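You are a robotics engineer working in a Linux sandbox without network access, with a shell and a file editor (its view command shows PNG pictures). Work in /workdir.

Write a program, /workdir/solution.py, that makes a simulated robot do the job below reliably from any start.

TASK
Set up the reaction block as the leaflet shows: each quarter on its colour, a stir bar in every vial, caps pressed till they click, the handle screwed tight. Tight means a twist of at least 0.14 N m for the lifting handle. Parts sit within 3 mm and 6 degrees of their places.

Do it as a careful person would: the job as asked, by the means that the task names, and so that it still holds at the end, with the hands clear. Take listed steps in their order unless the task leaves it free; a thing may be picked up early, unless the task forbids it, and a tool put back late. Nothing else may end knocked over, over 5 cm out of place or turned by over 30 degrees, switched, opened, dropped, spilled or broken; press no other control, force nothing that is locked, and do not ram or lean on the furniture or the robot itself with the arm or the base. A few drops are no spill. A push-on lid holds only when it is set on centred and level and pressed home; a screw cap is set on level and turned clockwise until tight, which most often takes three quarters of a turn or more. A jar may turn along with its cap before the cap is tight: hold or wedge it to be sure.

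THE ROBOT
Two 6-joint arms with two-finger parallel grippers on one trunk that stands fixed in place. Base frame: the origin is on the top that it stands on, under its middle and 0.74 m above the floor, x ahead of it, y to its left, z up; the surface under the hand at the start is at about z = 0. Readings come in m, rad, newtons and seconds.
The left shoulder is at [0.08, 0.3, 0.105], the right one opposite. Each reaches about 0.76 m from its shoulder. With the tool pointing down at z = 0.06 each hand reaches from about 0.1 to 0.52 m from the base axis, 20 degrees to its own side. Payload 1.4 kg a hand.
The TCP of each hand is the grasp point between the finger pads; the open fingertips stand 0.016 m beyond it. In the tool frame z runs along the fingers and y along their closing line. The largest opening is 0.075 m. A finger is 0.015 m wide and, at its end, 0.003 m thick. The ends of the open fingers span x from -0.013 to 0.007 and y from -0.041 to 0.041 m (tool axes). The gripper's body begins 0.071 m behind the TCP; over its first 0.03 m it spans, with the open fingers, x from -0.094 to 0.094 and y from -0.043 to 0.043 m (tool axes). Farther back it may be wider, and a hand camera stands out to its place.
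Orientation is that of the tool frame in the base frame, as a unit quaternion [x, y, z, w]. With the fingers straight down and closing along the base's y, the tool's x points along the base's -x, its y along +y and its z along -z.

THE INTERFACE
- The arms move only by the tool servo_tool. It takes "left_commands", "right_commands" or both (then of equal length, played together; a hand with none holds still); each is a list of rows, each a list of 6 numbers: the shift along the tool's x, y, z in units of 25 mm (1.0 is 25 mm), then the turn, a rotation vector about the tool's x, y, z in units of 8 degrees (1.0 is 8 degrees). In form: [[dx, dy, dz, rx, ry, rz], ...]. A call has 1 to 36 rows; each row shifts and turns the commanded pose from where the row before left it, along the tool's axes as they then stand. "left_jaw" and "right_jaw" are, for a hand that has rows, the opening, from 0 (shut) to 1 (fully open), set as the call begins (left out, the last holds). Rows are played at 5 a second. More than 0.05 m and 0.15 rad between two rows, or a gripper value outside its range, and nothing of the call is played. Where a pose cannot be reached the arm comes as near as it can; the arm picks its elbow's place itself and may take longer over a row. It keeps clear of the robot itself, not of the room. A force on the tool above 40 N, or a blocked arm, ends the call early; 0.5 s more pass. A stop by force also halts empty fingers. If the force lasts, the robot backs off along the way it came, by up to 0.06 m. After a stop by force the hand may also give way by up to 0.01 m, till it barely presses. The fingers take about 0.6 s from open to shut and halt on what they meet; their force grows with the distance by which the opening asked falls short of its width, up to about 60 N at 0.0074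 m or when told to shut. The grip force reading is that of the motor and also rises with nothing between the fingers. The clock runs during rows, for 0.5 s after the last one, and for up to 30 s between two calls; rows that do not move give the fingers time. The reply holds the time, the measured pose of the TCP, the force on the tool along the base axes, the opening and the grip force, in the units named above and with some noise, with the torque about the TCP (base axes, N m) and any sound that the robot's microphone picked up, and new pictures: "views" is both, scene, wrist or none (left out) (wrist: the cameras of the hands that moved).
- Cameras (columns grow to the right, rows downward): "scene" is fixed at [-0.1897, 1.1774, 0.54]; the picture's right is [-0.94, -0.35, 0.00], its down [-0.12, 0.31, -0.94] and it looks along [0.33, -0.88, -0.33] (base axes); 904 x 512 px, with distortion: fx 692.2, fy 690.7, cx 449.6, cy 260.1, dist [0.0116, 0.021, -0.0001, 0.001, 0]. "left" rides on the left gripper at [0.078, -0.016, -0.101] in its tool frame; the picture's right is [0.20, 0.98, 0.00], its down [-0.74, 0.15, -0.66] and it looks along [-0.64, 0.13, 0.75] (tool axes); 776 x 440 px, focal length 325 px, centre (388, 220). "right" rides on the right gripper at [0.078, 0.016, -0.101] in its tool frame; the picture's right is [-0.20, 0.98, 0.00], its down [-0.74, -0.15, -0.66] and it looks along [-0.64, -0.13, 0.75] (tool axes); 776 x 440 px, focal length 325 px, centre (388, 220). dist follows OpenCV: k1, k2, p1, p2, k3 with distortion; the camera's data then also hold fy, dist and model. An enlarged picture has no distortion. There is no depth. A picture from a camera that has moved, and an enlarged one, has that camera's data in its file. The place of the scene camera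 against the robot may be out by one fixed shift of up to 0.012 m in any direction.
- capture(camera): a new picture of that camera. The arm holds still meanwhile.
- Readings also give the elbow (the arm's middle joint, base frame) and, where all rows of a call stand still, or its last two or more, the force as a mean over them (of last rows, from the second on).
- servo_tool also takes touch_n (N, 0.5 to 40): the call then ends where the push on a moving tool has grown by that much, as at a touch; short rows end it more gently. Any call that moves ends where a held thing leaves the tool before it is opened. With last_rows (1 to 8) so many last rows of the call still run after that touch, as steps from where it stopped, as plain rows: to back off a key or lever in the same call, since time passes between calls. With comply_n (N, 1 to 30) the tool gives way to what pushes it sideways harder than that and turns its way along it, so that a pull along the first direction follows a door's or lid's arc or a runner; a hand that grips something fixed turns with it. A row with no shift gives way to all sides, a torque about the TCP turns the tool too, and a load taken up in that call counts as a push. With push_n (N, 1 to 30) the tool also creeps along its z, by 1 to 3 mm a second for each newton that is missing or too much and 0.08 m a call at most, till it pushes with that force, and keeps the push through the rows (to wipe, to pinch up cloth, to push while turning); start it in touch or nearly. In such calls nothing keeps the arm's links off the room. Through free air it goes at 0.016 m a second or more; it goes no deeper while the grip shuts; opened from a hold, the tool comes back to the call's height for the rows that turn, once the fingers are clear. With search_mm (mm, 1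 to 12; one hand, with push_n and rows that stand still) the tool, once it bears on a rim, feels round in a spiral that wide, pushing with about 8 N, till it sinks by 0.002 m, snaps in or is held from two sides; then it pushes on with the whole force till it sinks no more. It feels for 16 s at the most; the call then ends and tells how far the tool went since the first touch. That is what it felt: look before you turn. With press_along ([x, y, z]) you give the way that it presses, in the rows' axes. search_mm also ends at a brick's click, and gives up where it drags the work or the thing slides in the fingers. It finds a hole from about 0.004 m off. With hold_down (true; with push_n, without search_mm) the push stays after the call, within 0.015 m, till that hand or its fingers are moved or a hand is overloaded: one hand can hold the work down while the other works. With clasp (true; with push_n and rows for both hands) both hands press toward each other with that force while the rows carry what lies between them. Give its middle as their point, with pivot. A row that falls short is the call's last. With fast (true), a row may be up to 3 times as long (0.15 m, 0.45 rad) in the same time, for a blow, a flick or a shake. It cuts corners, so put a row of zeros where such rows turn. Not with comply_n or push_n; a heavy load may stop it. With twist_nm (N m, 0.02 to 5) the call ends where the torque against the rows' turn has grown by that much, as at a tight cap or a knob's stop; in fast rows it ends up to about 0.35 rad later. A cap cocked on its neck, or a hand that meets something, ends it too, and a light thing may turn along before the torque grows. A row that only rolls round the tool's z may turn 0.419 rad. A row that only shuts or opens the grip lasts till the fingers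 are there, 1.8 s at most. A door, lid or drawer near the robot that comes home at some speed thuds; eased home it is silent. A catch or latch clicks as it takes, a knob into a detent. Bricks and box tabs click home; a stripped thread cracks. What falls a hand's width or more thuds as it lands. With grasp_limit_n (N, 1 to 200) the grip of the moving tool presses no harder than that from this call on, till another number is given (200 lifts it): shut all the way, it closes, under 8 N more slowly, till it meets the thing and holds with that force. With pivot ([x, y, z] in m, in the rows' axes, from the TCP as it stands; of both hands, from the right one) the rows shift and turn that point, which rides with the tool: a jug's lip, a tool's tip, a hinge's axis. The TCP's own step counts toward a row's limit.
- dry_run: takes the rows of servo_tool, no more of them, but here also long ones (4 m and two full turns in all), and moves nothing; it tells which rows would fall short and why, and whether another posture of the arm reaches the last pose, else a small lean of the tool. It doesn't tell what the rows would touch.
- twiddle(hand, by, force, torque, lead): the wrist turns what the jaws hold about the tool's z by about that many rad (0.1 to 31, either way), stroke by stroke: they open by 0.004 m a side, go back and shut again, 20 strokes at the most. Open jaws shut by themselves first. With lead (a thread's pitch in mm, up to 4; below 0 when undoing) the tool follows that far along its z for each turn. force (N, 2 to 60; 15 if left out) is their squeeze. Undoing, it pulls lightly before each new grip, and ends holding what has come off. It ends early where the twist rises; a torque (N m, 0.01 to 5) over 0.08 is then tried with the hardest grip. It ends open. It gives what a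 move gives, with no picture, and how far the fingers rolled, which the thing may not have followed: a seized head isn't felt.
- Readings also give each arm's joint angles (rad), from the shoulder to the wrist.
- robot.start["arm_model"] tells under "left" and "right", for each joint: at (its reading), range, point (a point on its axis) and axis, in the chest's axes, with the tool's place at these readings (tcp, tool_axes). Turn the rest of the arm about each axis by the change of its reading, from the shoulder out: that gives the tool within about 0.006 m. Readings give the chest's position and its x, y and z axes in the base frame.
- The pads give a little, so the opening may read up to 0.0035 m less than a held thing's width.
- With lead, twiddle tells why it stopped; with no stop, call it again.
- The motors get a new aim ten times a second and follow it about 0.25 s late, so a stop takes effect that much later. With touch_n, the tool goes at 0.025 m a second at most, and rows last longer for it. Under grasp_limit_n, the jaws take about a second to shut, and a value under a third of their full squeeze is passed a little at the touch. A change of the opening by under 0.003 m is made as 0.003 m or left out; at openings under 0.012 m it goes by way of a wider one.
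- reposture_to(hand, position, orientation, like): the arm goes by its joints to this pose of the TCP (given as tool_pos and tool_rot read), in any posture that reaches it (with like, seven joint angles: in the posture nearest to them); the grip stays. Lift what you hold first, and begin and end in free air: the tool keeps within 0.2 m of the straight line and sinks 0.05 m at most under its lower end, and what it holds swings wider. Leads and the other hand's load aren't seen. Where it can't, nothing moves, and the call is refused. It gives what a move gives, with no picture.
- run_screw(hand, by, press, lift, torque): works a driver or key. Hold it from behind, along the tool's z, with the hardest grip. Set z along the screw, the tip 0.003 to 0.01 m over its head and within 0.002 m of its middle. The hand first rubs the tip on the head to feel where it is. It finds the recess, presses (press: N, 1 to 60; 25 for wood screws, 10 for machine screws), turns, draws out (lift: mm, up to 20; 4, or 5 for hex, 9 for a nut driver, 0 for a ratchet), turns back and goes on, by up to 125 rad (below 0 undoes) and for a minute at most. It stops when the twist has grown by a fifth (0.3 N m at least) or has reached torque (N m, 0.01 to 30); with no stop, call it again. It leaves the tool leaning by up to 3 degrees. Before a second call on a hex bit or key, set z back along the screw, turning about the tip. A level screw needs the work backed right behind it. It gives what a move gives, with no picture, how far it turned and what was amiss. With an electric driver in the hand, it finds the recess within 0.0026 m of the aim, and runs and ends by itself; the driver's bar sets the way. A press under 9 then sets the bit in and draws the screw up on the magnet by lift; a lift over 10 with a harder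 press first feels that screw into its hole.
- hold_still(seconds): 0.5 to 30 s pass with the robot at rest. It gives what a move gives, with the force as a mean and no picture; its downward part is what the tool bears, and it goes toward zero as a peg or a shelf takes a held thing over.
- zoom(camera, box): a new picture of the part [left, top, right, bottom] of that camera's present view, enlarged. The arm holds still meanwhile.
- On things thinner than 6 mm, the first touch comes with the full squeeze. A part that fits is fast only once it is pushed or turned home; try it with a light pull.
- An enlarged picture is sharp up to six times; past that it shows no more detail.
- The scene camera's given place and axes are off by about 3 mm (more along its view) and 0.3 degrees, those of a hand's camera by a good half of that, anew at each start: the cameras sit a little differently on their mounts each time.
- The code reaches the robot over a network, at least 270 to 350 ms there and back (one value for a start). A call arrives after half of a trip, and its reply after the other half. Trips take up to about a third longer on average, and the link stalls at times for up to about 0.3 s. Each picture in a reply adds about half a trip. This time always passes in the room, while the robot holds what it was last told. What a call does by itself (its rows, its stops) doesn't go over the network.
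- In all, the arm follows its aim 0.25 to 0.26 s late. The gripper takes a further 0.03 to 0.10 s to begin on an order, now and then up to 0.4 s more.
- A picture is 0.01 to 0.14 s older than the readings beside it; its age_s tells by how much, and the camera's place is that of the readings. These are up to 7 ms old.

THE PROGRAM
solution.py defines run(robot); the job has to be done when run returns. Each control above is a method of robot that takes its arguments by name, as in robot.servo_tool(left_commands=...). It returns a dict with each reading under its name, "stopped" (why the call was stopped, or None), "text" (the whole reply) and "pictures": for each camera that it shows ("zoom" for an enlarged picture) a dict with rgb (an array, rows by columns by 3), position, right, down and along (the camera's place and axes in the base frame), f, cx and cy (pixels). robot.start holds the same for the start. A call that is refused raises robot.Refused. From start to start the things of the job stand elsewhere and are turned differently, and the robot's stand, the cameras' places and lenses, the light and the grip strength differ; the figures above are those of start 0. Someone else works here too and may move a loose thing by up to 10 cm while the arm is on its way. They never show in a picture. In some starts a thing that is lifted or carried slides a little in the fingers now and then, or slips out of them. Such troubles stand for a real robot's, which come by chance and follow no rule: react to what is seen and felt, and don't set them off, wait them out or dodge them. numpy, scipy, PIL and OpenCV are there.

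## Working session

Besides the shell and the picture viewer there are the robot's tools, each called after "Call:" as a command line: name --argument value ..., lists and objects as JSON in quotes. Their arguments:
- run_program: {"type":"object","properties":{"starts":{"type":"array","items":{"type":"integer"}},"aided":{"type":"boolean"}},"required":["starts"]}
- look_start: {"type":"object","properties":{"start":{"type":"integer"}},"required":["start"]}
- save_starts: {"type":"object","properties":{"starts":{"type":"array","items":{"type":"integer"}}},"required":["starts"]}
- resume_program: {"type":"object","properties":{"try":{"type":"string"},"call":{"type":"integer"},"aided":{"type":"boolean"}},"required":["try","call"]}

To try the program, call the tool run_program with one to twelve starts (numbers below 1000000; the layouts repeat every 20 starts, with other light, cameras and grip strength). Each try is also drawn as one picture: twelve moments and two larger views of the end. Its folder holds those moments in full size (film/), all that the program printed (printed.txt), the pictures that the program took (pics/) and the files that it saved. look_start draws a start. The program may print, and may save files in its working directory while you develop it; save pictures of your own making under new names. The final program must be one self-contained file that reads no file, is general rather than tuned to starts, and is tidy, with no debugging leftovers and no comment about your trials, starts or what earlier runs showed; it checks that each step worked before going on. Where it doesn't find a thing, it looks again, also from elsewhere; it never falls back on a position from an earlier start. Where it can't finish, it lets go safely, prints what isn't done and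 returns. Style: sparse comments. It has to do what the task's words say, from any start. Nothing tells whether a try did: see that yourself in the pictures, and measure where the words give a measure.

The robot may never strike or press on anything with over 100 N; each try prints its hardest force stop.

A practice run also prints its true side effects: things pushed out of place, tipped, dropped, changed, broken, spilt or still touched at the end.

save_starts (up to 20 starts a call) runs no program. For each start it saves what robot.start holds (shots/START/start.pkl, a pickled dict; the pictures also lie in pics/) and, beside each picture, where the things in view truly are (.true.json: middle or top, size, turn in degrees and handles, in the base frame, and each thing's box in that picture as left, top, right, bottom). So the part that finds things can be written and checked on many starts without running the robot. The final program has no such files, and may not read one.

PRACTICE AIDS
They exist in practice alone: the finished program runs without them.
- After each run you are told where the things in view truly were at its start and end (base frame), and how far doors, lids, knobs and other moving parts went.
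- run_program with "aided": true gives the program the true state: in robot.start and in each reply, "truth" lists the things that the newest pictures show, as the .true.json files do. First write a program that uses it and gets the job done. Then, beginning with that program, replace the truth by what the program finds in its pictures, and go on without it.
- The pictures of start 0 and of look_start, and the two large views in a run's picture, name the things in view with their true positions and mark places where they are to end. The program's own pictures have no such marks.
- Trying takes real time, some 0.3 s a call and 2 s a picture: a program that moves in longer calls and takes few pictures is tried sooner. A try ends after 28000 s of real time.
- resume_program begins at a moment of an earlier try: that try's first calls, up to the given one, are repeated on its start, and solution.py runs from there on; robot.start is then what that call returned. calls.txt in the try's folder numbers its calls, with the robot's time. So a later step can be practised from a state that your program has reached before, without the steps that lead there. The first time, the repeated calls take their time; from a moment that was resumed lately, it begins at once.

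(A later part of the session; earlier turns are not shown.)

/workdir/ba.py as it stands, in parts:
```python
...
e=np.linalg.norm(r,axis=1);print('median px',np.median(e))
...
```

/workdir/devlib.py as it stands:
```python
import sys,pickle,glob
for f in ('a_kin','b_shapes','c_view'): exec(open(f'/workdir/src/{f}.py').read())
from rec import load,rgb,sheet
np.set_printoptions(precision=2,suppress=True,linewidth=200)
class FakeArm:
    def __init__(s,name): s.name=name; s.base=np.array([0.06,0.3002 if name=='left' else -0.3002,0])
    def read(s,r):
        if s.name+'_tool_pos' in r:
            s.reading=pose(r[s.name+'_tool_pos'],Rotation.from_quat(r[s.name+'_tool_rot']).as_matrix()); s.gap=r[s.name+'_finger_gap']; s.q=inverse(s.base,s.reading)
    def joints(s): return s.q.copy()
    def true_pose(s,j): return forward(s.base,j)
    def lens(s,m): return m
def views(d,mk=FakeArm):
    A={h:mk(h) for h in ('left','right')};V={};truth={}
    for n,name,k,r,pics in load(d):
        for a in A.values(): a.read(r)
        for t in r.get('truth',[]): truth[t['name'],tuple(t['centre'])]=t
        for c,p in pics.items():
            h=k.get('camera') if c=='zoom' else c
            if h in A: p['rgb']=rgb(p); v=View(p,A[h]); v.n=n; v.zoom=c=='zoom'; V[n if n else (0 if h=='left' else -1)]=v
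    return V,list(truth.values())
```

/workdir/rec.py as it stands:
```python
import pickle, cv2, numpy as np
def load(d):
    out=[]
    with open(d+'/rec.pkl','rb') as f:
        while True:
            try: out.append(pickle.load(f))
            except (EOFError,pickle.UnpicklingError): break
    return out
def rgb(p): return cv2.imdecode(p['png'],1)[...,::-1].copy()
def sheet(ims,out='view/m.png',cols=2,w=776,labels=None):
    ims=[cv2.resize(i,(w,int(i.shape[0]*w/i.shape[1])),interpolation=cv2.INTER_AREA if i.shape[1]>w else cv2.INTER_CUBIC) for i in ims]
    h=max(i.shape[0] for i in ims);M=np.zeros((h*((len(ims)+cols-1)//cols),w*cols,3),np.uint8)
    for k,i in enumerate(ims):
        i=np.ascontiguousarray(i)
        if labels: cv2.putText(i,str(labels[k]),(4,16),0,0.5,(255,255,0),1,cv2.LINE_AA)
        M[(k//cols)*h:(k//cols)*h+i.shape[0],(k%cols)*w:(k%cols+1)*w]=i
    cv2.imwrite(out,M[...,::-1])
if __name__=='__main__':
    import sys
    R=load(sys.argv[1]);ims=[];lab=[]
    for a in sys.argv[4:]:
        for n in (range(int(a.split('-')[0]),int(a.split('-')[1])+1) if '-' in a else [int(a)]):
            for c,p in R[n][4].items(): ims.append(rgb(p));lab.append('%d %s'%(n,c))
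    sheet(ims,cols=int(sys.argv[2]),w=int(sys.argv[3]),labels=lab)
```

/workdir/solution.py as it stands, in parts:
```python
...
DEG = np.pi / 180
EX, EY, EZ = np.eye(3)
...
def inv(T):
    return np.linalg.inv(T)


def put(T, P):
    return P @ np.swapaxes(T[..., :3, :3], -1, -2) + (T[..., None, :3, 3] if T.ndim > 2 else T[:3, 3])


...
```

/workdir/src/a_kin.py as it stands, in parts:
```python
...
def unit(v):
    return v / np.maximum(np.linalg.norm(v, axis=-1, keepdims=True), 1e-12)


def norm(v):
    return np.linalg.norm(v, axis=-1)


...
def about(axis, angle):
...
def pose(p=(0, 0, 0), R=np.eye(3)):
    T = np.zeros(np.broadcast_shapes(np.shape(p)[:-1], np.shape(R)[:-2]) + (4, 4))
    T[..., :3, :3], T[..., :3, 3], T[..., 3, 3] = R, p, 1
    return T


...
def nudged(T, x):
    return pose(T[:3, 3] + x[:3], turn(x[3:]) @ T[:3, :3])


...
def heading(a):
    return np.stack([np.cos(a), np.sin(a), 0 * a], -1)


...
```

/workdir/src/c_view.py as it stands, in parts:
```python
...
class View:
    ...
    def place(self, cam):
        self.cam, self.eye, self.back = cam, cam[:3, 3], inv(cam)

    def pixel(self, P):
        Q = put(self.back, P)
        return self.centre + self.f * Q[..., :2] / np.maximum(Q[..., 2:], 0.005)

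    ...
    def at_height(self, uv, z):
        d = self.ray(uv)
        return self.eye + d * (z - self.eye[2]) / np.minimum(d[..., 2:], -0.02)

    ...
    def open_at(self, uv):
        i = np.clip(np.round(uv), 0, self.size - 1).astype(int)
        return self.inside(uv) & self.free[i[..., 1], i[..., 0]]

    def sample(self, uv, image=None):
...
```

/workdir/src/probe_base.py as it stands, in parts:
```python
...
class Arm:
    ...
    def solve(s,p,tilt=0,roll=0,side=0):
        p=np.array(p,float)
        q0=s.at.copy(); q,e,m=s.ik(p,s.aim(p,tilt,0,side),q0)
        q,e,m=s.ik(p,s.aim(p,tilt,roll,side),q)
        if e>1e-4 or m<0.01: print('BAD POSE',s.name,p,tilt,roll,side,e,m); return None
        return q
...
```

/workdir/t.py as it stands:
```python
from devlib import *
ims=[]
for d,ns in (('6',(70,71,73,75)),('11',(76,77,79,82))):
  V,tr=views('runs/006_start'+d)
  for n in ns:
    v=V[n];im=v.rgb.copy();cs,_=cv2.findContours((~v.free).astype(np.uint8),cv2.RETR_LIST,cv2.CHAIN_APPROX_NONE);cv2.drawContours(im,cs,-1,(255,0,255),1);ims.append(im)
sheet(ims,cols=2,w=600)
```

View /workdir/view/m1.png

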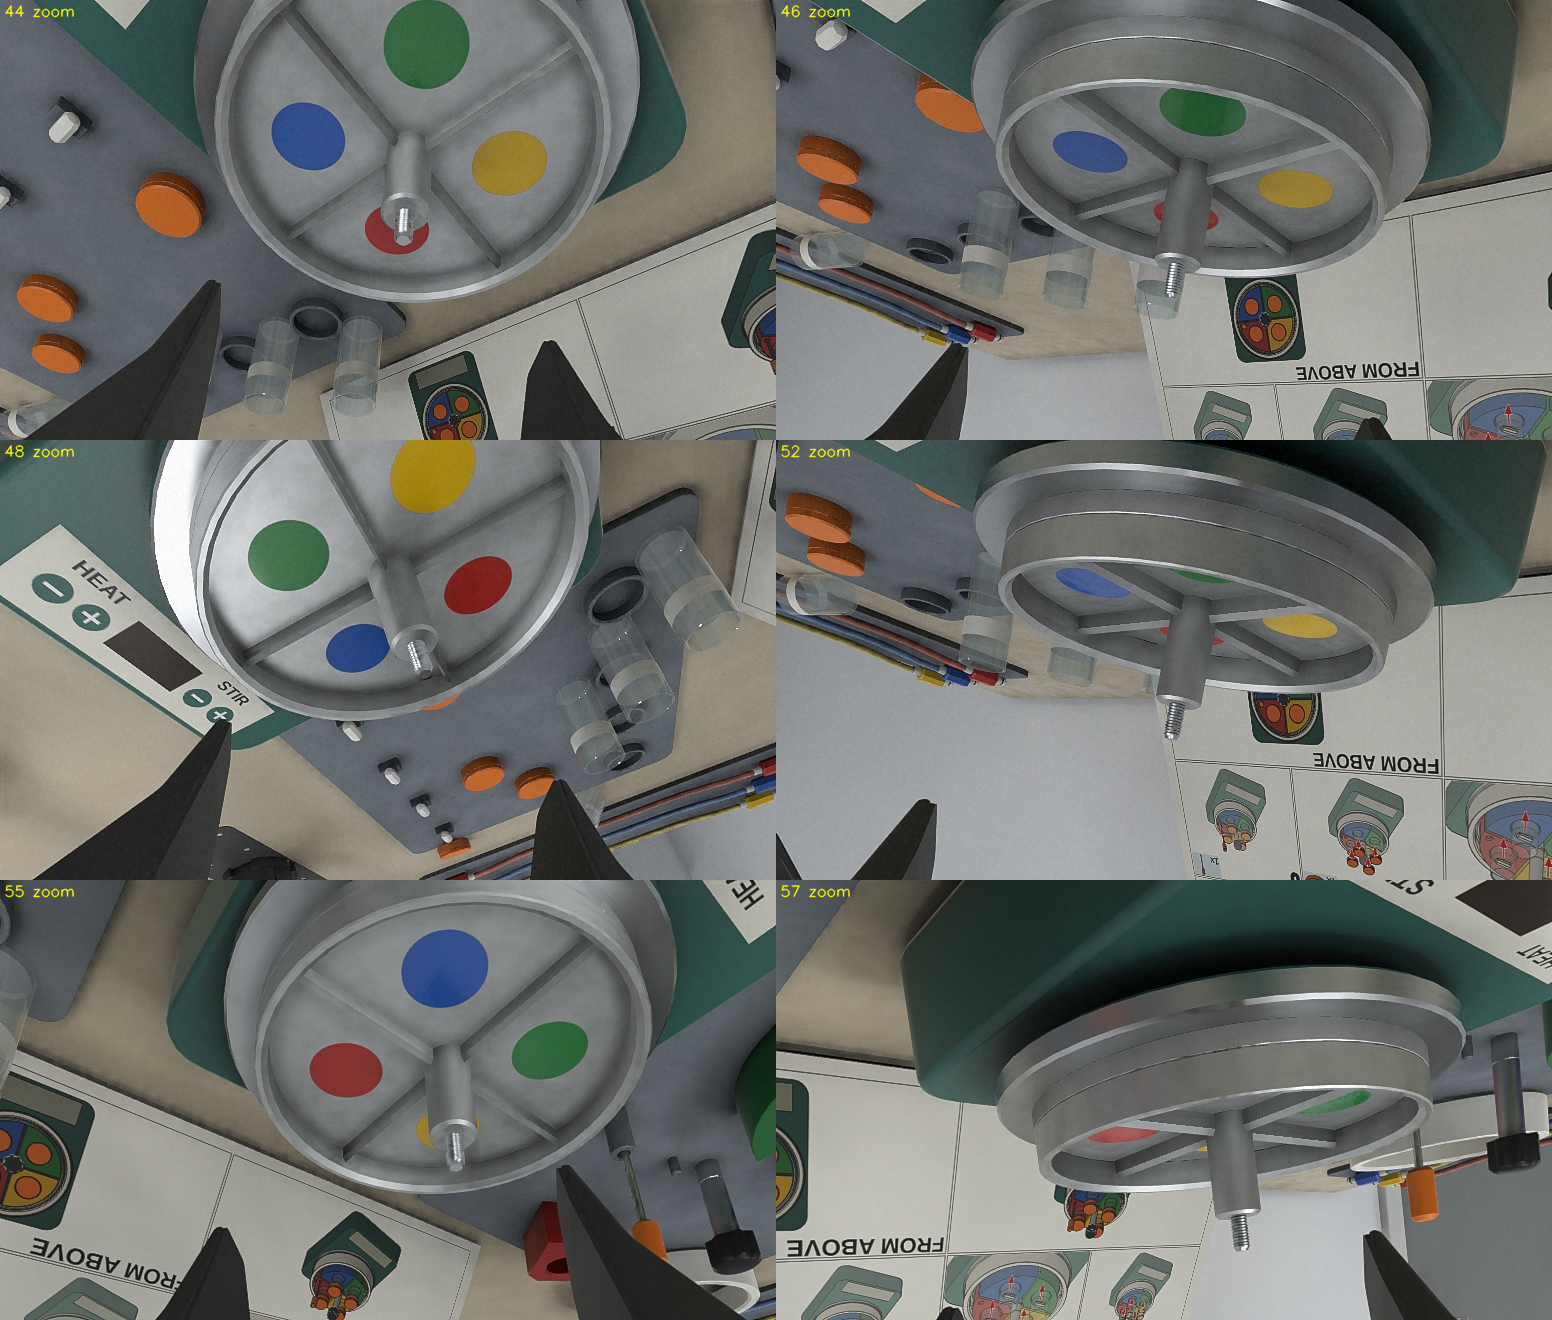

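View /workdir/view/m2.png

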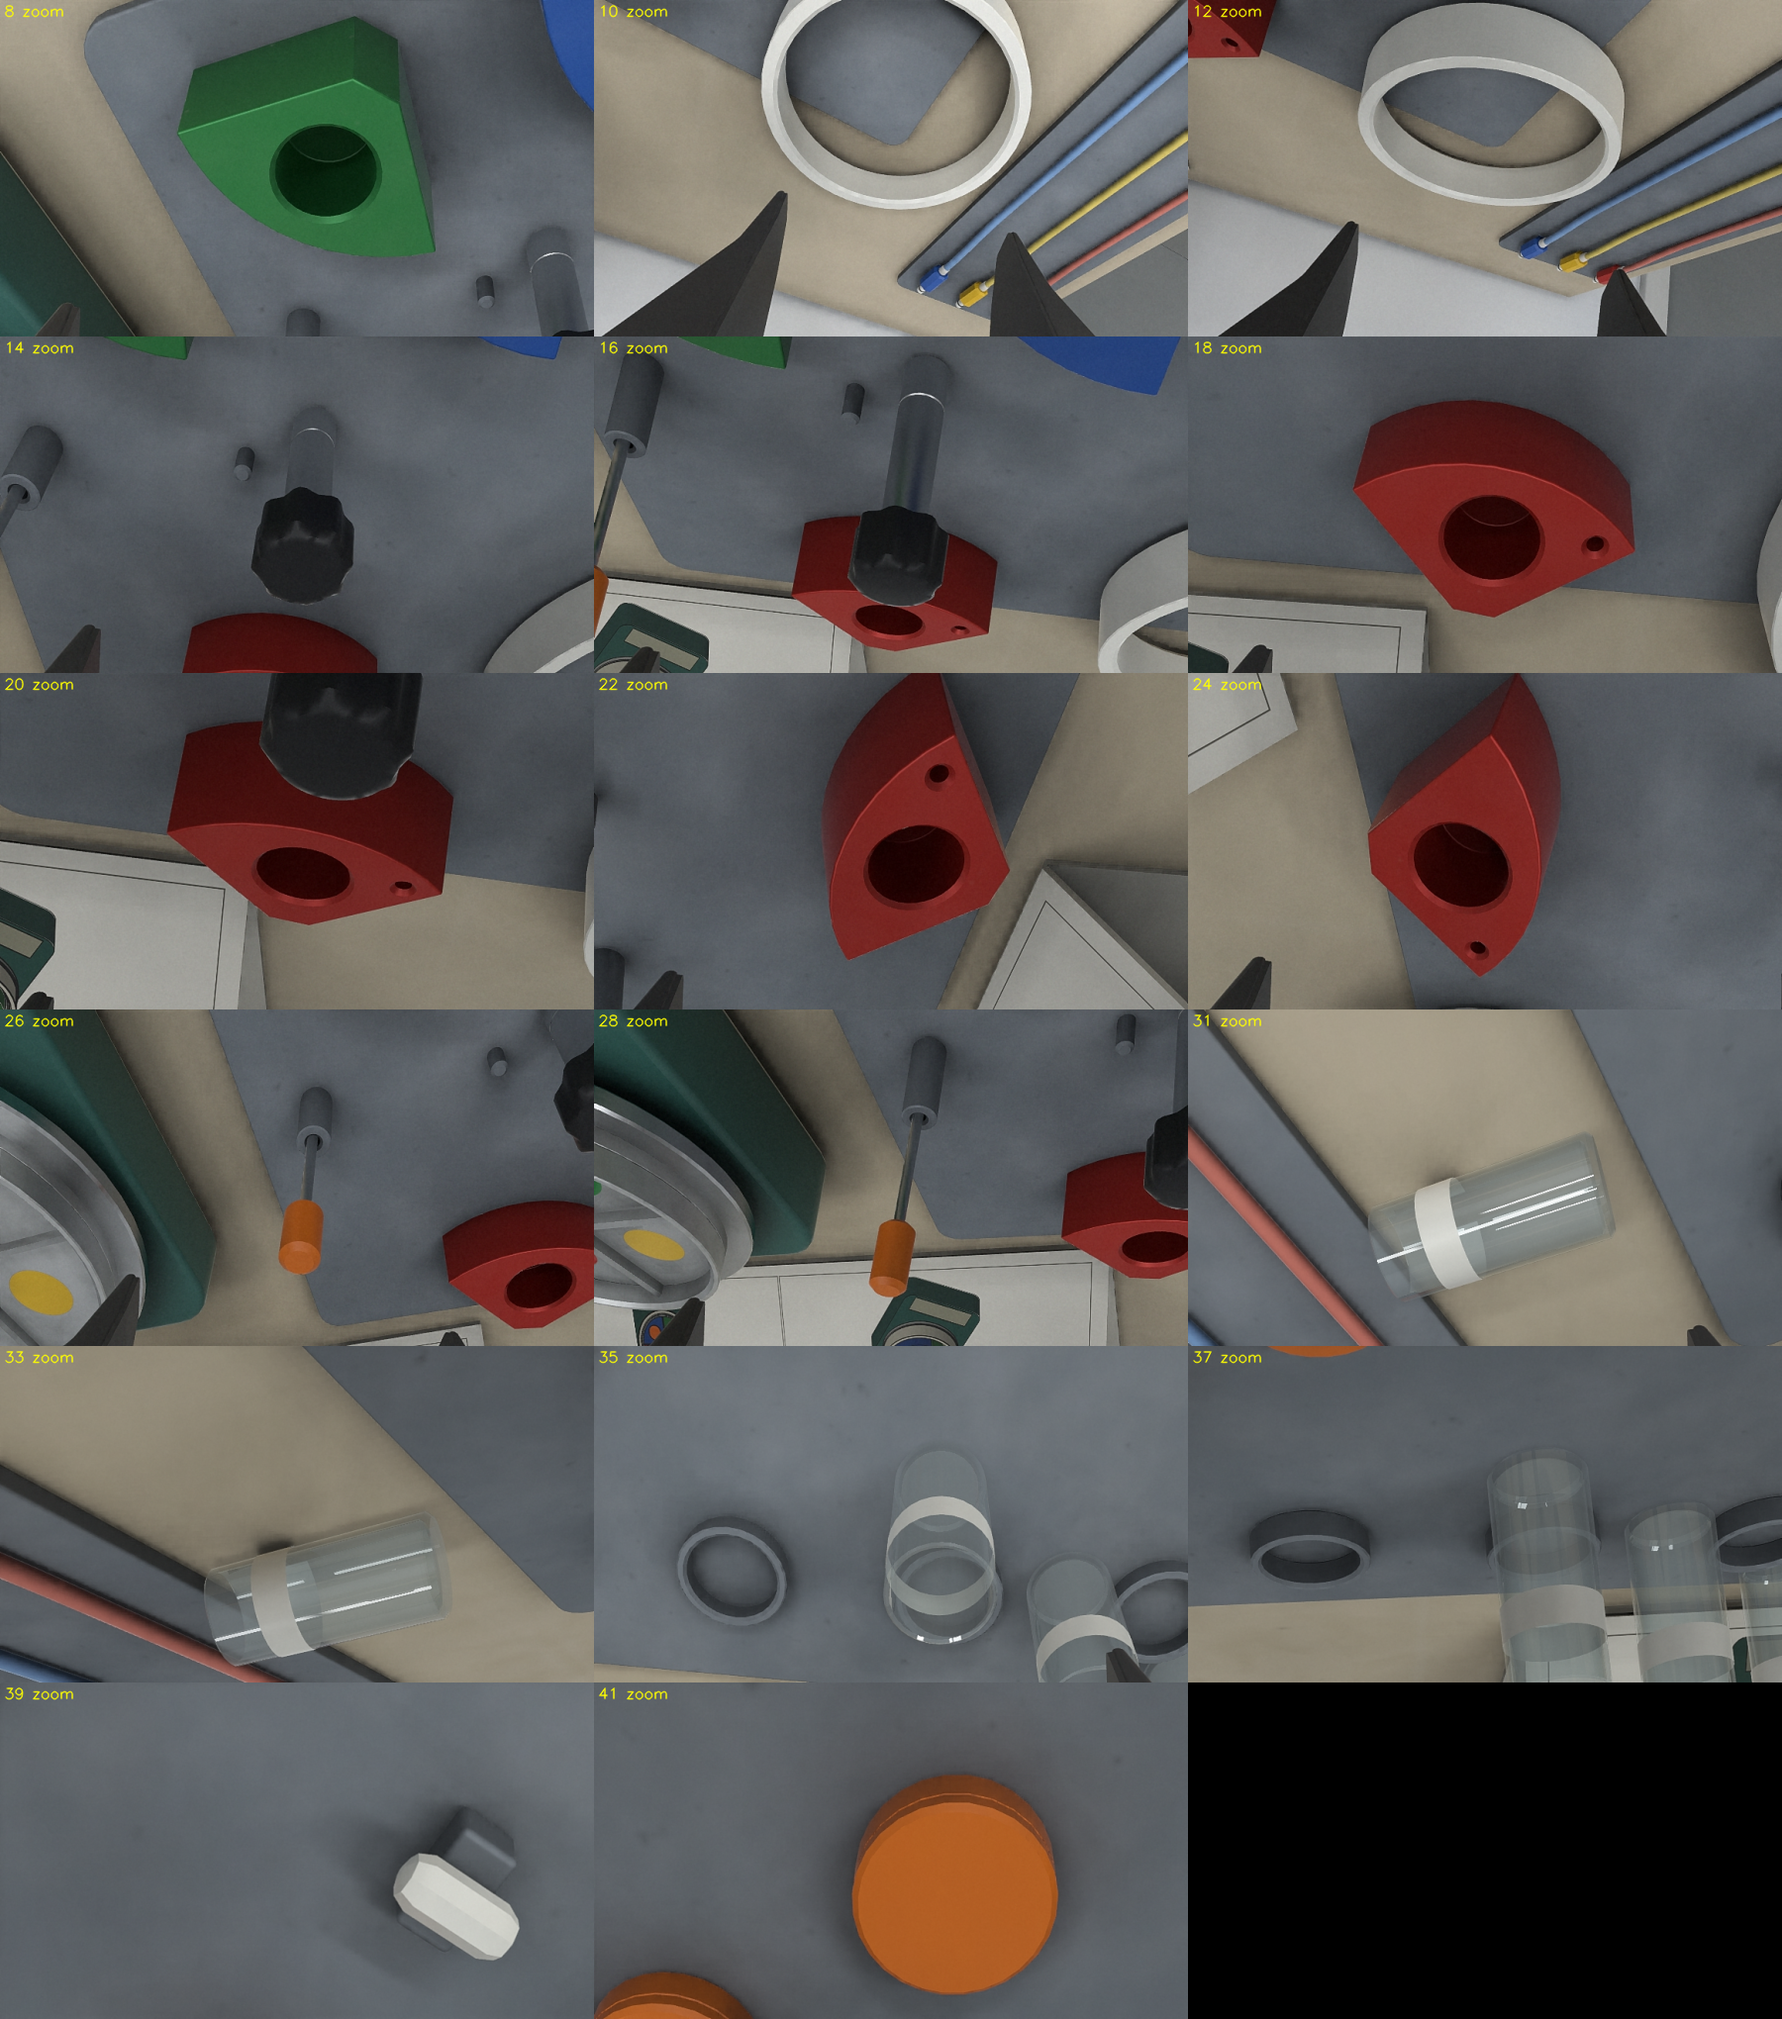

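View /workdir/view/m.png

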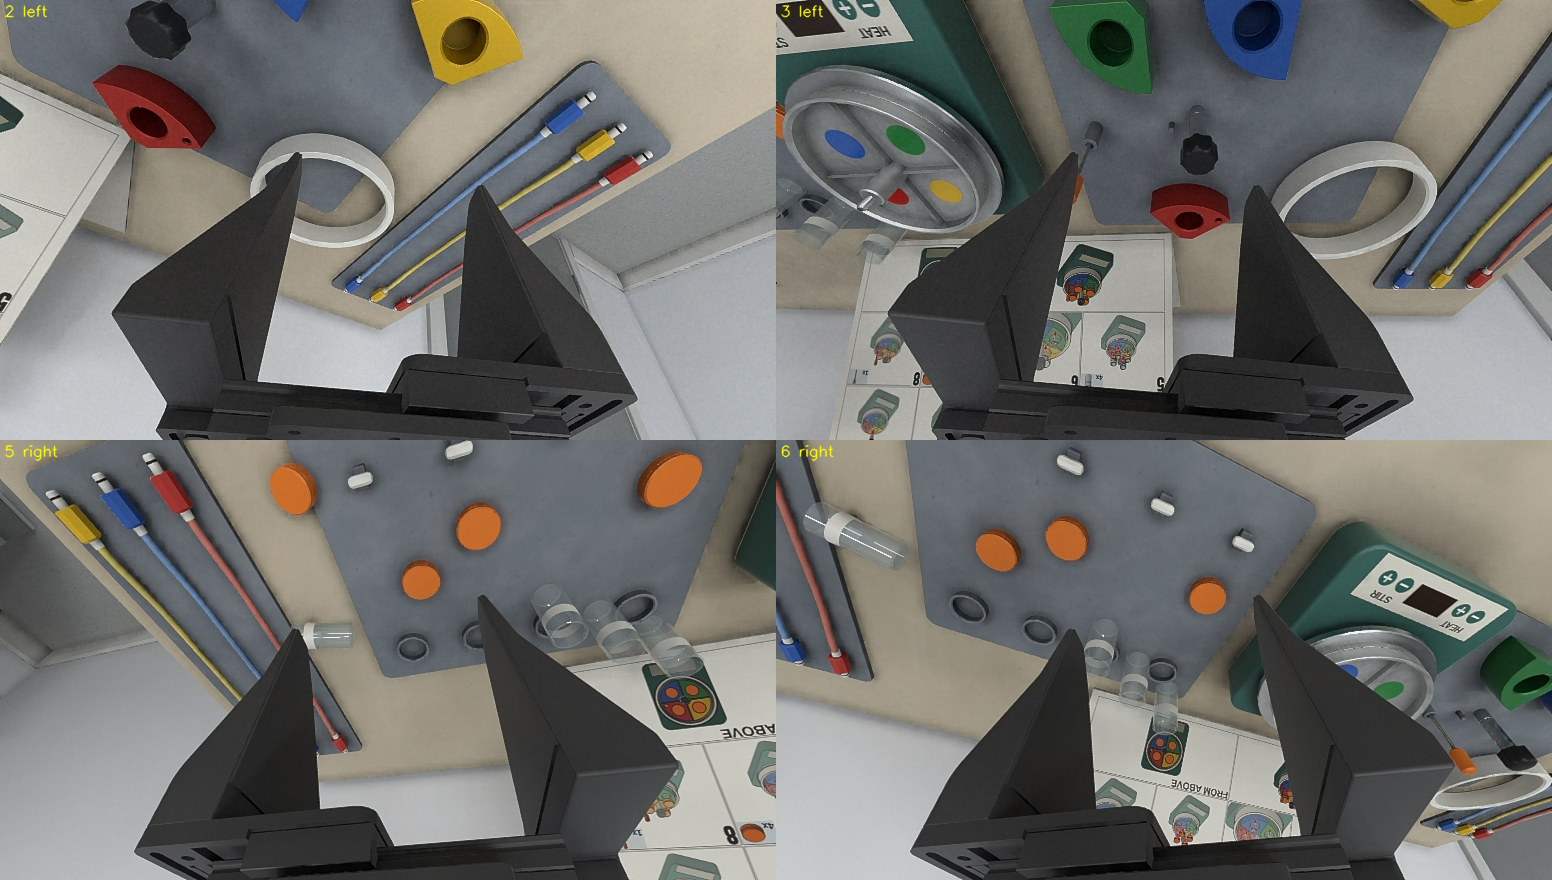

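```bash
cd /workdir && cat > /tmp/z.py <<'E'
from devlib import *
V,T=views('runs/006_start17')
def crop(n,box,k): 
    return cv2.resize(V[n].rgb[box[1]:box[3],box[0]:box[2]],None,fx=k,fy=k,interpolation=cv2.INTER_CUBIC)
sheet([crop(46,(180,0,680,320),2),crop(57,(200,60,700,380),2),crop(55,(200,0,700,320),2),crop(8,(160,10,660,350),2)],cols=2,w=1000)
E
python3 -c "import sys;sys.path.insert(0,'.');exec(open('/tmp/z.py').read())"; ls view
```

```text
m.png
m1.png
m2.png
scenes0.png
scenes12.png
scenes16.png
scenes4.png
scenes8.png
```

View /workdir/view/m.png

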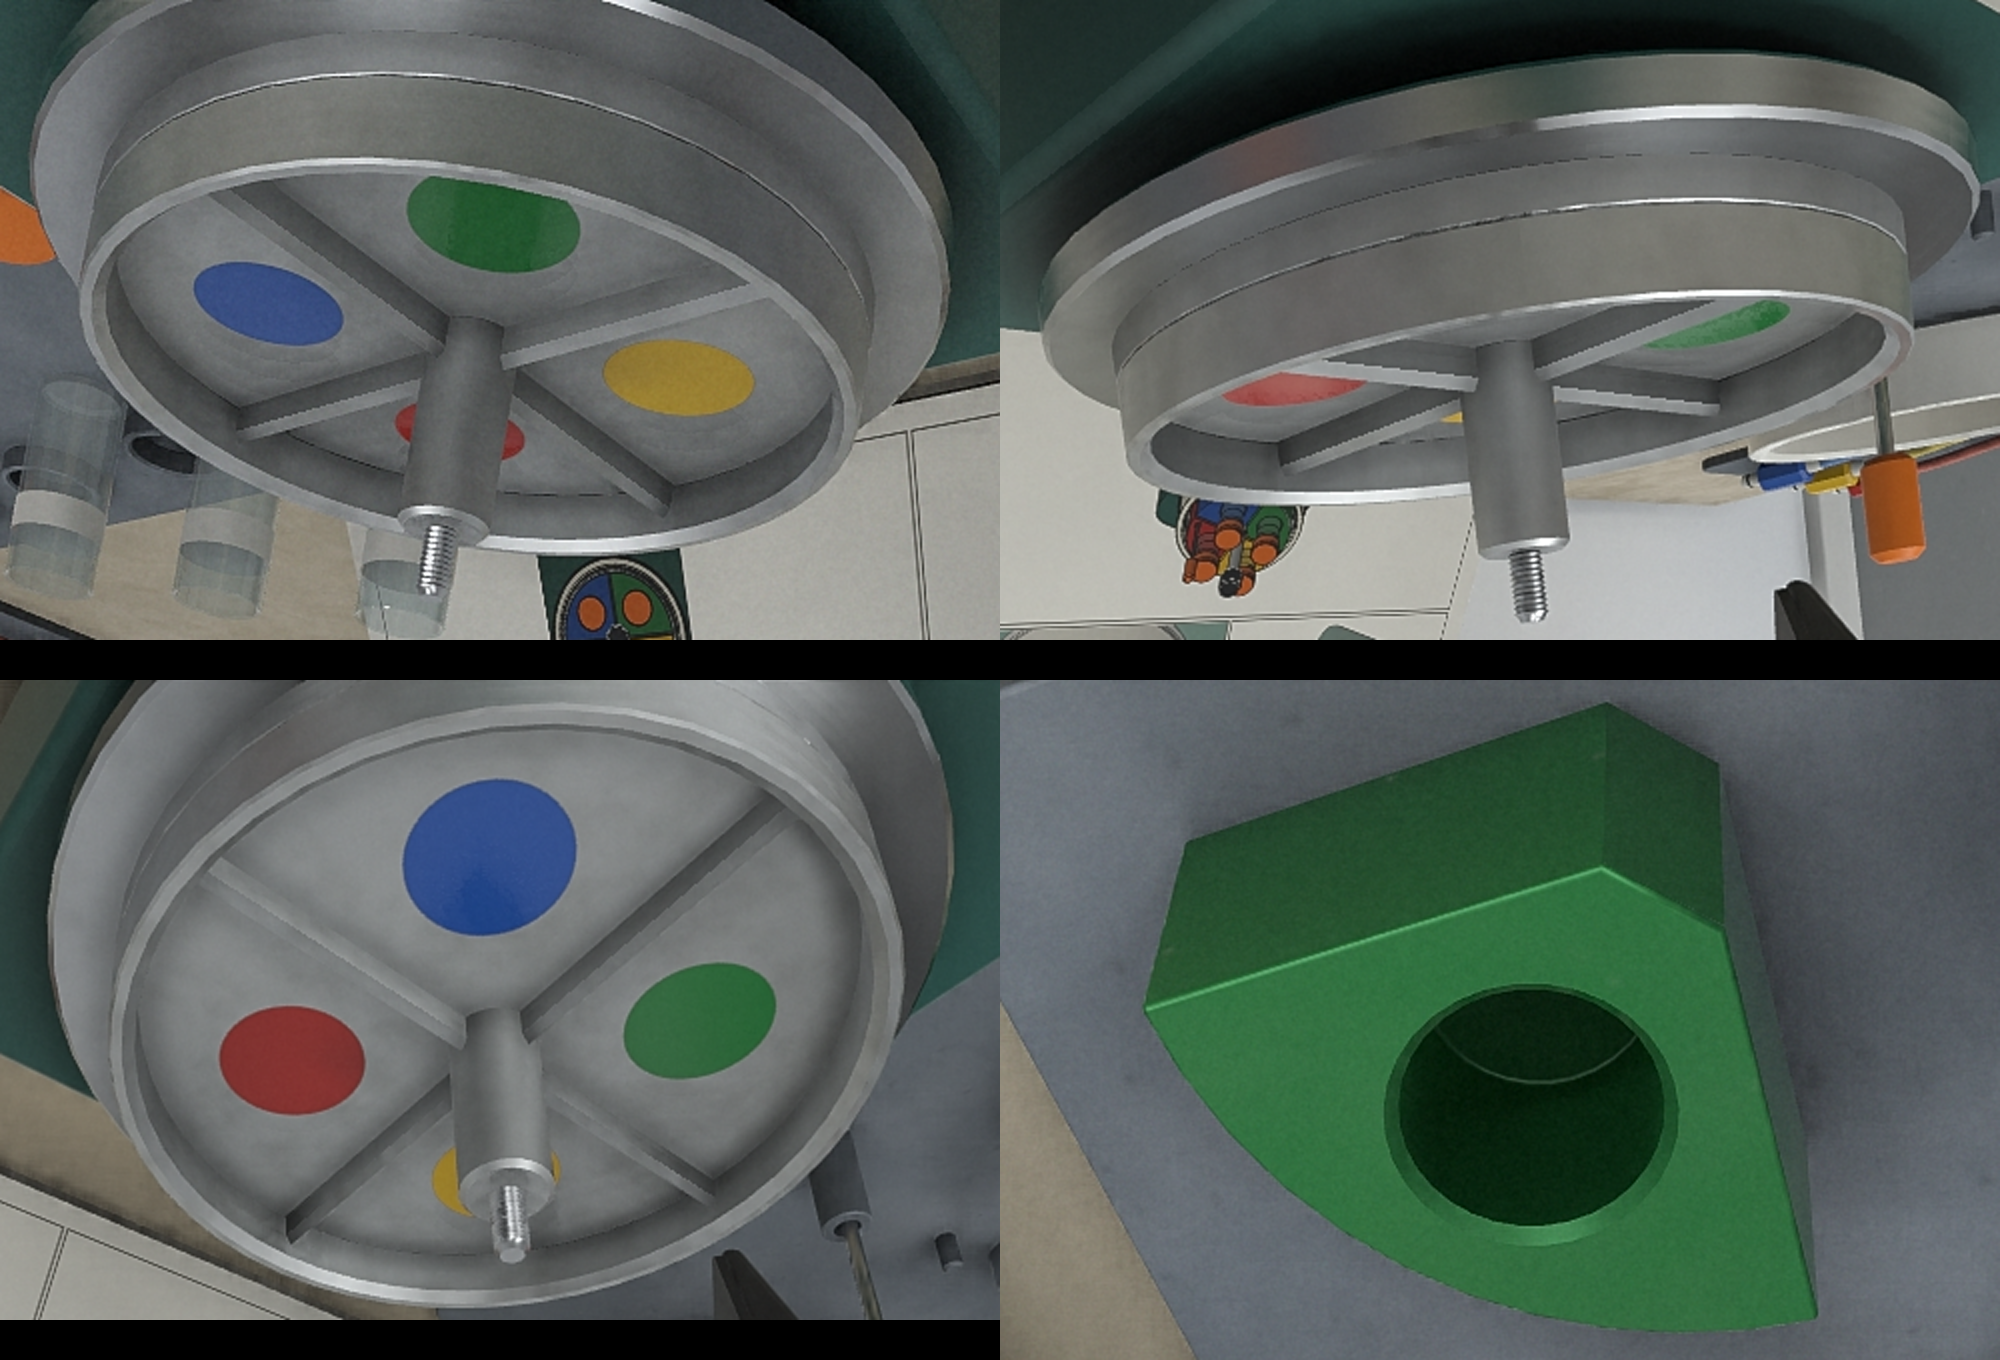

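```bash
cd /workdir && cat > src/d_fit.py <<'E'


HUES = {"red": 0, "orange": 24, "yellow": 46, "green": 134, "blue": 222, "teal": 165}


def hsv(rgb):
    flat = np.asarray(rgb, np.float32).reshape(-1, 1, 3) / 255
    return cv2.cvtColor(flat, cv2.COLOR_RGB2HSV).reshape(np.shape(rgb))


def ramp(x, zero, one):
    return np.clip((x - zero) / (one - zero), 0, 1)


def likeness(rgb, paint):
    h, s, v = np.moveaxis(hsv(rgb), -1, 0)
    if paint in HUES:
        wide = 2.0 if paint in ("green", "blue") else 1.0
        return ramp(abs((h - HUES[paint] + 180) % 360 - 180), 16 * wide, 8 * wide) * ramp(s, 0.3, 0.45) * ramp(v, 0.03, 0.08)
    if paint == "white":
        return ramp(s, 0.3, 0.18) * ramp(v, 0.2, 0.35)
    if paint == "black":
        return ramp(v, 0.4, 0.25)
    return ramp(s, 0.5, 0.3)


def contrast(inner, outer, paint):
    """How much the step between two colours looks like the border of a face with that paint."""
    step = (inner - outer) / (40 + (inner + outer).mean(-1, keepdims=True) / 2)
    lighter = step.mean(-1)
    size = abs(lighter) + 1.5 * norm(step - lighter[..., None])
    if paint == "label":
        return np.maximum(lighter, 0) / (abs(lighter) + 0.08) * likeness(inner, "white")
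    return size / (size + 0.15) * likeness(inner, paint)


def hidden(P, eye, blockers):
    way = unit(eye - P)
    out = np.zeros(len(P), bool)
    steps = np.r_[np.arange(0.0015, 0.04, 0.002), np.arange(0.04, 0.16, 0.004)]
    for shape, T in blockers:
        middle = put(T, shape.middle) - P
        near = np.flatnonzero(~out & (norm(np.cross(middle, way)) < shape.bound))
        if len(near) and shape.opaque:
            Q = put(inv(T), (P[near, None] + way[near, None] * steps[:, None]).reshape(-1, 3))
            out[near] = (shape.distance(Q).reshape(len(near), -1) < -0.0002).any(1)
    return out


class Trace:
    """The edges of one part that one view can show."""

    def __init__(self, view, part, others=()):
        self.view, self.part = view, part
        T = part.pose_in(view)
        edges = part.shape.edges(put(inv(T), view.eye))
        P, along, inward = (np.concatenate([e[k] for e in edges]) for k in range(3))
        paint = np.concatenate([[e[3]] * len(e[0]) for e in edges])
        keep = view.open_at(view.pixel(put(T, P)))
        keep[keep] = ~hidden(put(T, P[keep]), view.eye, [(p.shape, p.pose_in(view)) for p in {part, *others}])
        self.P, self.along, self.inward, self.paint = P[keep], along[keep], inward[keep], paint[keep]

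    def project(self):
        view, T = self.view, self.part.pose_in(self.view)
        self.world = put(T, self.P)
        self.uv = view.pixel(self.world)
        self.scale = view.f / np.maximum(put(view.back, self.world)[:, 2], 0.02)

    def search(self, reach):
        self.project()
        view, T = self.view, self.part.pose_in(self.view)
        tangent = unit(view.pixel(put(T, self.P + 1e-4 * self.along)) - self.uv)
        normal = tangent[:, ::-1] * [1, -1]
        side = ((view.pixel(put(T, self.P + 1e-4 * self.inward)) - self.uv) * normal).sum(1)
        self.normal = normal * np.where(side < 0, -1, 1)[:, None]
        width = np.maximum(reach * self.scale, 1.5)
        k = np.arange(-10, 11)
        step = np.maximum(width / 5, 0.7)
        spots = self.uv[:, None] + self.normal[:, None] * (step[:, None] * k)[..., None]
        colours = sum(view.sample(spots + tangent[:, None] * t) for t in (-2, 0, 2)) / 3
        strength = np.zeros((len(spots), len(k) - 2))
        for paint in set(self.paint):
            i = self.paint == paint
            strength[i] = contrast(colours[i, 2:], colours[i, :-2], paint)
        strength *= view.open_at(spots[:, 2:]) & view.open_at(spots[:, :-2])
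        slope = norm(colours[:, 2:] - colours[:, :-2]) + 1e-3
        peak = (slope[:, 1:-1] >= slope[:, 2:]) & (slope[:, 1:-1] >= slope[:, :-2])
        strength = strength[:, 1:-1] * peak
        best = (strength * np.exp(-0.5 * (step[:, None] * k[2:-2] / width[:, None]) ** 2)).argmax(1)
        rows = np.arange(len(best))
        a, b, c = (slope[rows, best + j] for j in range(3))
        offset = step * (k[2:-2][best] + np.clip((a - c) / np.minimum(2 * (a + c - 2 * b), -1e-6), -0.5, 0.5))
        self.found, self.strength = self.uv + self.normal * offset[:, None], strength[rows, best]

    def misfit(self):
        """Distances (m) from the edges found, and the directions in which they were measured."""
        self.project()
        view = self.view
        lean = -((self.uv - view.centre) * self.normal).sum(1) / view.f
        return ((self.found - self.uv) * self.normal).sum(1) / self.scale, np.c_[self.normal, lean] @ view.cam[:3, :3].T

    def agreement(self):
        error = self.misfit()[0]
        return ramp(self.strength, 0.08, 0.3) * (abs(error) < 0.0004 + 0.7 / self.scale)


def lever(direction, P, origin):
    return np.c_[direction, np.cross(P - origin, direction)]


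def adjust(views, parts, others=(), reach=0.004, loose=(0.0007, 0.15 * DEG)):
    """Moves parts and cameras, each as far as its doubt allows, till model edges lie on picture edges."""
    things = [*parts, *views]
    slot = {t: slice(6 * k, 6 * k + 6) for k, t in enumerate(things)}
    prior = np.zeros((6 * len(things),) * 2)
    for t in things:
        prior[slot[t], slot[t]] = np.linalg.inv(t.doubt) if t in parts else np.diag(np.repeat(loose, 3) ** -2.0)
    x = np.zeros(len(prior))
    traces = []
    for k, width in enumerate(np.geomspace(reach, 0.0003, 7)):
        if k in (0, 2, 4):
            traces = [t for t in (Trace(v, p, [*parts, *others]) for v in views for p in parts) if len(t.P)]
        for t in traces:
            t.search(width)
        for shrink in (1.0, 0.6, 0.4):
            H, g = prior.copy(), -prior @ x
            for t in traces:
                error, direction = t.misfit()
                noise = np.hypot(0.0002, 0.6 / t.scale)
                weight = t.strength / (noise ** 2 + (width / 4) ** 2) / (1 + (error / (shrink * width + noise)) ** 2) ** 2
                J = np.zeros((len(error), len(x)))
                J[:, slot[t.part]] = lever(direction, t.world, t.part.pose_in(t.view)[:3, 3])
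                if t.part.holder is not t.view.arm:
                    J[:, slot[t.view]] = -lever(direction, t.world, t.view.eye)
                H += J.T @ (J * weight[:, None])
                g += J.T @ (weight * error)
            d = np.linalg.solve(H, g)
            x += d
            for t in things:
                t.nudge(d[slot[t]])
    spread = np.linalg.inv(H)
    for p in parts:
        votes = np.concatenate([t.agreement() for t in traces if t.part is p] + [[]])
        p.points, p.match, p.spread = len(votes), votes.sum() / (len(votes) + 3), spread[slot[p], slot[p]]
    for v in views:
        v.spread, v.traces = spread[slot[v], slot[v]], [t for t in traces if t.view is v]
E
cat > src/b_shapes.py <<'E'


def radius(P):
    return np.hypot(P[..., 0], P[..., 1])


def tube(P, inner, outer, low, high):
    r = radius(P)
    d = np.maximum(r - outer, np.maximum(low - P[..., 2], P[..., 2] - high))
    return np.maximum(d, inner - r) if inner else d


def block(P, low, high):
    return np.maximum(np.subtract(low, P), P - high).max(-1)


def circle(r, z, n, face, paint, centre=(0, 0), start=0.0, span=2 * np.pi):
    """An edge: points, tangents, the way (outward, upward) in which its face lies, and that face's paint."""
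    a = start + (np.arange(n) + 0.5) * span / n
    return heading(a) * r + [*centre, z], heading(a + np.pi / 2), heading(a) * face[0] + EZ * face[1], paint


def line(a, b, n, face, paint):
    a, b = np.array(a, float), np.array(b, float)
    return a + (b - a) * np.linspace(0.08, 0.92, n)[:, None], np.tile(unit(b - a), (n, 1)), np.tile(face, (n, 1)), paint


def flanks(eye, r, low, high, n, paint):
    a, half = np.arctan2(eye[1], eye[0]), np.arccos(min(1.0, r / max(radius(eye), 1e-6)))
    return [line(d * r + low * EZ, d * r + high * EZ, n, -d, paint) for d in heading(np.array([a - half, a + half]))]


INWARD, OUTWARD, UPWARD, DOWNWARD = (-1, 0), (1, 0), (0, 1), (0, -1)
E
python3 - <<'E'
import re
s=open('/workdir/src/c_view.py').read()
s=s.replace('''    def pixel(self, P):''','''    def nudge(self, x):
        self.place(nudged(self.cam, x))
        self.tool = self.cam @ inv(self.arm.lens(self.mount))

    def pixel(self, P):''')
open('/workdir/src/c_view.py','w').write(s)
s=open('/workdir/devlib.py').read()
s=s.replace("for f in ('a_kin','b_shapes','c_view'): exec(open(f'/workdir/src/{f}.py').read())","for f in sorted(glob.glob('/workdir/src/[a-z]_*.py')): exec(compile(open(f).read(),f,'exec'))")
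s+='''
def overlay(v,k=1):
    im=cv2.resize(v.rgb,None,fx=k,fy=k,interpolation=cv2.INTER_CUBIC)
    for t in v.traces:
        ok=t.agreement()
        for uv,o in zip(t.uv,ok):
            cv2.circle(im,tuple(np.round(((uv+.5)*k-.5)*16).astype(int)),16,(0,255,0) if o>.5 else (255,0,255),-1,cv2.LINE_AA,4)
    return im
'''
open('/workdir/devlib.py','w').write(s)
E
mkdir -p old dev && mv src/survey*.py src/probe_base.py ba.py ba2.py kin.py a.txt b.txt t.py old/ 
cat > dev/holder_dims.py <<'E'
import sys;sys.path.insert(0,'/workdir')
from devlib import *
from scipy.optimize import least_squares
DOTS=dict(yellow=45,green=135,blue=225,red=315)
class H:
    opaque=True;middle=np.array([0,0,.08]);bound=.09
    Rc=.037;Rd=.011;Zf=.072
    def edges(s,eye): return [circle(s.Rd,s.Zf,32,INWARD,c,centre=s.Rc*heading(a*DEG)[:2]) for c,a in DOTS.items()]
    def distance(s,P): return np.minimum(tube(P,.062,.0675,.06,.083),tube(P,0,.009,.06,.118))
class Pt:
    holder=None
    def __init__(s,sh,T): s.shape=sh;s.T=T;s.doubt=np.eye(6)*1e-14
    def pose_in(s,v): return s.T
    def nudge(s,x): s.T=nudged(s.T,x)
def blobs(v,c):
    m=((likeness(v.smooth,c)>.5)&v.free).astype(np.uint8)
    out=[]
    for k in cv2.findContours(m,cv2.RETR_EXTERNAL,cv2.CHAIN_APPROX_NONE)[0]:
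        if len(k)<20: continue
        P=v.at_height(k[:,0],.072)[:,:2].astype(np.float32)
        (x,y),r=cv2.minEnclosingCircle(P);a=cv2.contourArea(P)
        if .007<r<.016 and a>.6*np.pi*r*r: out.append((c,complex(x,y),np.mean(k[:,0],0)))
    return out
ALL=[]
for st in (6,11,17,19):
    V,T=views(f'runs/006_start{st}')
    t=[t for t in T if 'stirrer' in t['name']][0];c=np.array(t['centre'])+0.022*heading(np.radians(t['yaw']+90));c[2]=0
    part=Pt(H(),pose(c,about(2,np.radians(t['yaw']+90))))
    for n,v in V.items():
        B=[b for cc in DOTS for b in blobs(v,cc) if abs(b[1]-complex(*c[:2]))<.09]
        if len({b[0] for b in B})<3 or len(B)>4: continue
        P=put(part.T,np.array([[*(.037*heading(DOTS[b[0]]*DEG)[:2]),.072] for b in B]));uv=np.array([b[2] for b in B]);c0=v.cam
        def f(x): v.place(nudged(c0,x)); return np.r_[(v.pixel(P)-uv).ravel()/3,x/np.repeat([.02,.07],3)]
        r=least_squares(f,np.zeros(6),x_scale=.01);f(r.x);v.nudge(np.zeros(6))
        if r.cost>6: continue
        adjust([v],[part],reach=.003,loose=(.02,.1))
        if part.match>.6 and part.points>60: ALL.append((st,v,part)); print(st,n,v.zoom,v.arm.name,part.points,round(part.match,2),end=' | ')
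pickle.dump([(st,v.n,v.cam,p.T) for st,v,p in ALL],open('dev/hviews.pkl','wb'))
for Rd in (.0105,.0108,.011,.0112,.0115,.012):
    H.Rd=Rd;e=[]
    for st,v,p in ALL:
        if v.zoom: adjust([v],[p],reach=.001,loose=(.02,.1));e+=list(v.traces[0].misfit()[0])
    print(Rd,np.median(e)*1e3,np.median(np.abs(e))*1e3)
E
time python3 dev/holder_dims.py
```

```text
0.0105 nan nan
0.0108 nan nan
0.011 nan nan
0.0112 nan nan
0.0115 nan nan
0.012 nan nan
numpy/_core/fromnumeric.py:3860: RuntimeWarning: Mean of empty slice.
  return _methods._mean(a, axis=axis, dtype=dtype,
numpy/_core/_methods.py:144: RuntimeWarning: invalid value encountered in scalar divide
  ret = ret.dtype.type(ret / rcount)

real	0m17.463s
user	0m17.384s
sys	0m2.354s
```

```bash
cd /workdir && cat > /tmp/z.py <<'E'
import sys;sys.path.insert(0,'/workdir')
from devlib import *
V,T=views('runs/006_start17')
print([t for t in T if 'stirrer' in t['name']])
v=V[55]
for c in ('red','green','blue','yellow'):
    m=((likeness(v.smooth,c)>.5)&v.free).astype(np.uint8)
    for k in cv2.findContours(m,cv2.RETR_EXTERNAL,cv2.CHAIN_APPROX_NONE)[0]:
        if len(k)<60: continue
        P=v.at_height(k[:,0],.072)[:,:2].astype(np.float32)
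        (x,y),r=cv2.minEnclosingCircle(P);print(c,x,y,r,cv2.contourArea(P)/np.pi/r/r,hsv(v.smooth[int(k[:,0,1].mean()),int(k[:,0,0].mean())]))
E
python3 /tmp/z.py
```

```text
[{'name': 'round stirrer', 'centre': [0.284, 0.011, 0.059], 'size': [0.16, 0.205, 0.118], 'yaw': -88.0, 'tilt': 0, 'foot_top_z': [0.0, 0.118]}]
red 0.5114290714263916 0.13101758062839508 0.02185608632862568 0.1338550260626307 [1.87 0.41 0.31]
red 0.38190770149230957 0.22778329253196716 0.06770828366279602 0.18616337132726268 [4.44 0.67 0.31]
red 0.4772949814796448 -0.07158870249986649 0.01601545140147209 0.05801595391837959 [1.54 0.53 0.29]
red 0.3331575095653534 0.014956577681005001 0.01465702150017023 0.8866199413041806 [1.43 0.63 0.52]
green 0.5037241578102112 0.15542250871658325 0.021587541326880455 0.11557784899173036 [130.43   0.31   0.29]
green 0.44597020745277405 -0.06136554479598999 0.017106540501117706 0.35760944756922125 [20.19  0.77  0.55]
green 0.23899106681346893 0.1842365264892578 0.054165542125701904 0.12216413637609531 [138.46   0.62   0.16]
green 0.2795015573501587 0.07241306453943253 0.015092156827449799 0.882684994317319 [132.45   0.51   0.4 ]
blue 0.49081742763519287 0.12845207750797272 0.01876538246870041 0.42180415763916684 [220.     0.55   0.32]
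blue 0.4445229172706604 -0.07409635186195374 0.014884430915117264 0.13793805099459305 [3.16 0.36 0.21]
blue 0.2788437604904175 0.013715947046875954 0.014688531868159771 0.9029143344268771 [221.09   0.66   0.55]
yellow 0.4811255633831024 -0.06049545481801033 0.019511856138706207 0.4428573001806435 [19.62  0.76  0.54]
yellow 0.34151220321655273 0.06790696084499359 0.01195808406919241 0.20073657357790753 [45.14  0.72  0.6 ]
```

```bash
cd /workdir && sed -i 's/Rd=.011;/Rd=.013;/; s/.007<r<.016/.009<r<.019/; s/for Rd in (.*):/for Rd in (.012,.0125,.013,.0135):/' dev/holder_dims.py && time python3 dev/holder_dims.py
```

```text
6 23 False left 90 0.73 | 6 25 False left 104 0.75 | 6 37 False left 110 0.71 | 6 38 True left 110 0.66 | 6 39 False left 100 0.74 | 6 40 True left 100 0.65 | 6 41 False left 114 0.72 | 6 42 True left 115 0.72 | 6 43 False left 116 0.69 | 6 44 True left 116 0.66 | 6 46 False right 108 0.78 | 6 47 True right 108 0.75 | 6 50 False right 120 0.68 | 6 52 False right 128 0.96 | 6 53 True right 128 0.92 | 11 21 False left 110 0.77 | 11 23 False left 100 0.8 | 11 33 False left 113 0.81 | 11 34 True left 114 0.75 | 11 35 False left 101 0.86 | 11 36 True left 101 0.82 | 11 37 False left 128 0.77 | 11 38 True left 128 0.76 | 11 39 False left 108 0.74 | 11 40 True left 108 0.7 | 11 44 False right 106 0.81 | 11 45 True right 106 0.79 | 11 48 False right 105 0.87 | 11 49 True right 105 0.8 | 11 50 False right 128 0.9 | 11 51 True right 128 0.9 | 17 3 False left 112 0.97 | 17 13 False left 64 0.94 | 17 25 False left 113 0.84 | 17 43 False left 105 0.81 | 17 44 True left 106 0.69 | 17 45 False left 100 0.79 | 17 46 True left 101 0.81 | 17 47 False left 113 0.69 | 17 48 True left 114 0.69 | 17 49 False left 121 0.77 | 17 50 True left 121 0.75 | 17 54 False right 105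 0.81 | 17 55 True right 105 0.84 | 17 58 False right 110 0.85 | 17 59 True right 110 0.83 | 17 60 False right 128 0.7 | 17 61 True right 128 0.62 | 19 21 False left 109 0.93 | 19 23 False left 102 0.92 | 19 35 False left 110 0.83 | 19 36 True left 111 0.73 | 19 37 False left 98 0.83 | 19 38 True left 98 0.82 | 19 39 False left 118 0.68 | 19 40 True left 118 0.63 | 19 41 False left 119 0.75 | 19 42 True left 121 0.68 | 19 46 False right 109 0.97 | 19 47 True right 109 0.89 | 19 48 False right 111 0.87 | 19 49 True right 111 0.81 | 19 50 False right 121 0.72 | 19 51 True right 121 0.67 | 0.012 -0.07117632038486285 0.3654363035416724
0.0125 -0.20363316334926412 0.4045476171940961
0.013 -0.1504720750423582 0.21293350294642763
0.0135 0.0714517630083222 0.09524429312824514
real	0m19.266s
user	0m20.305s
sys	0m2.051s
```

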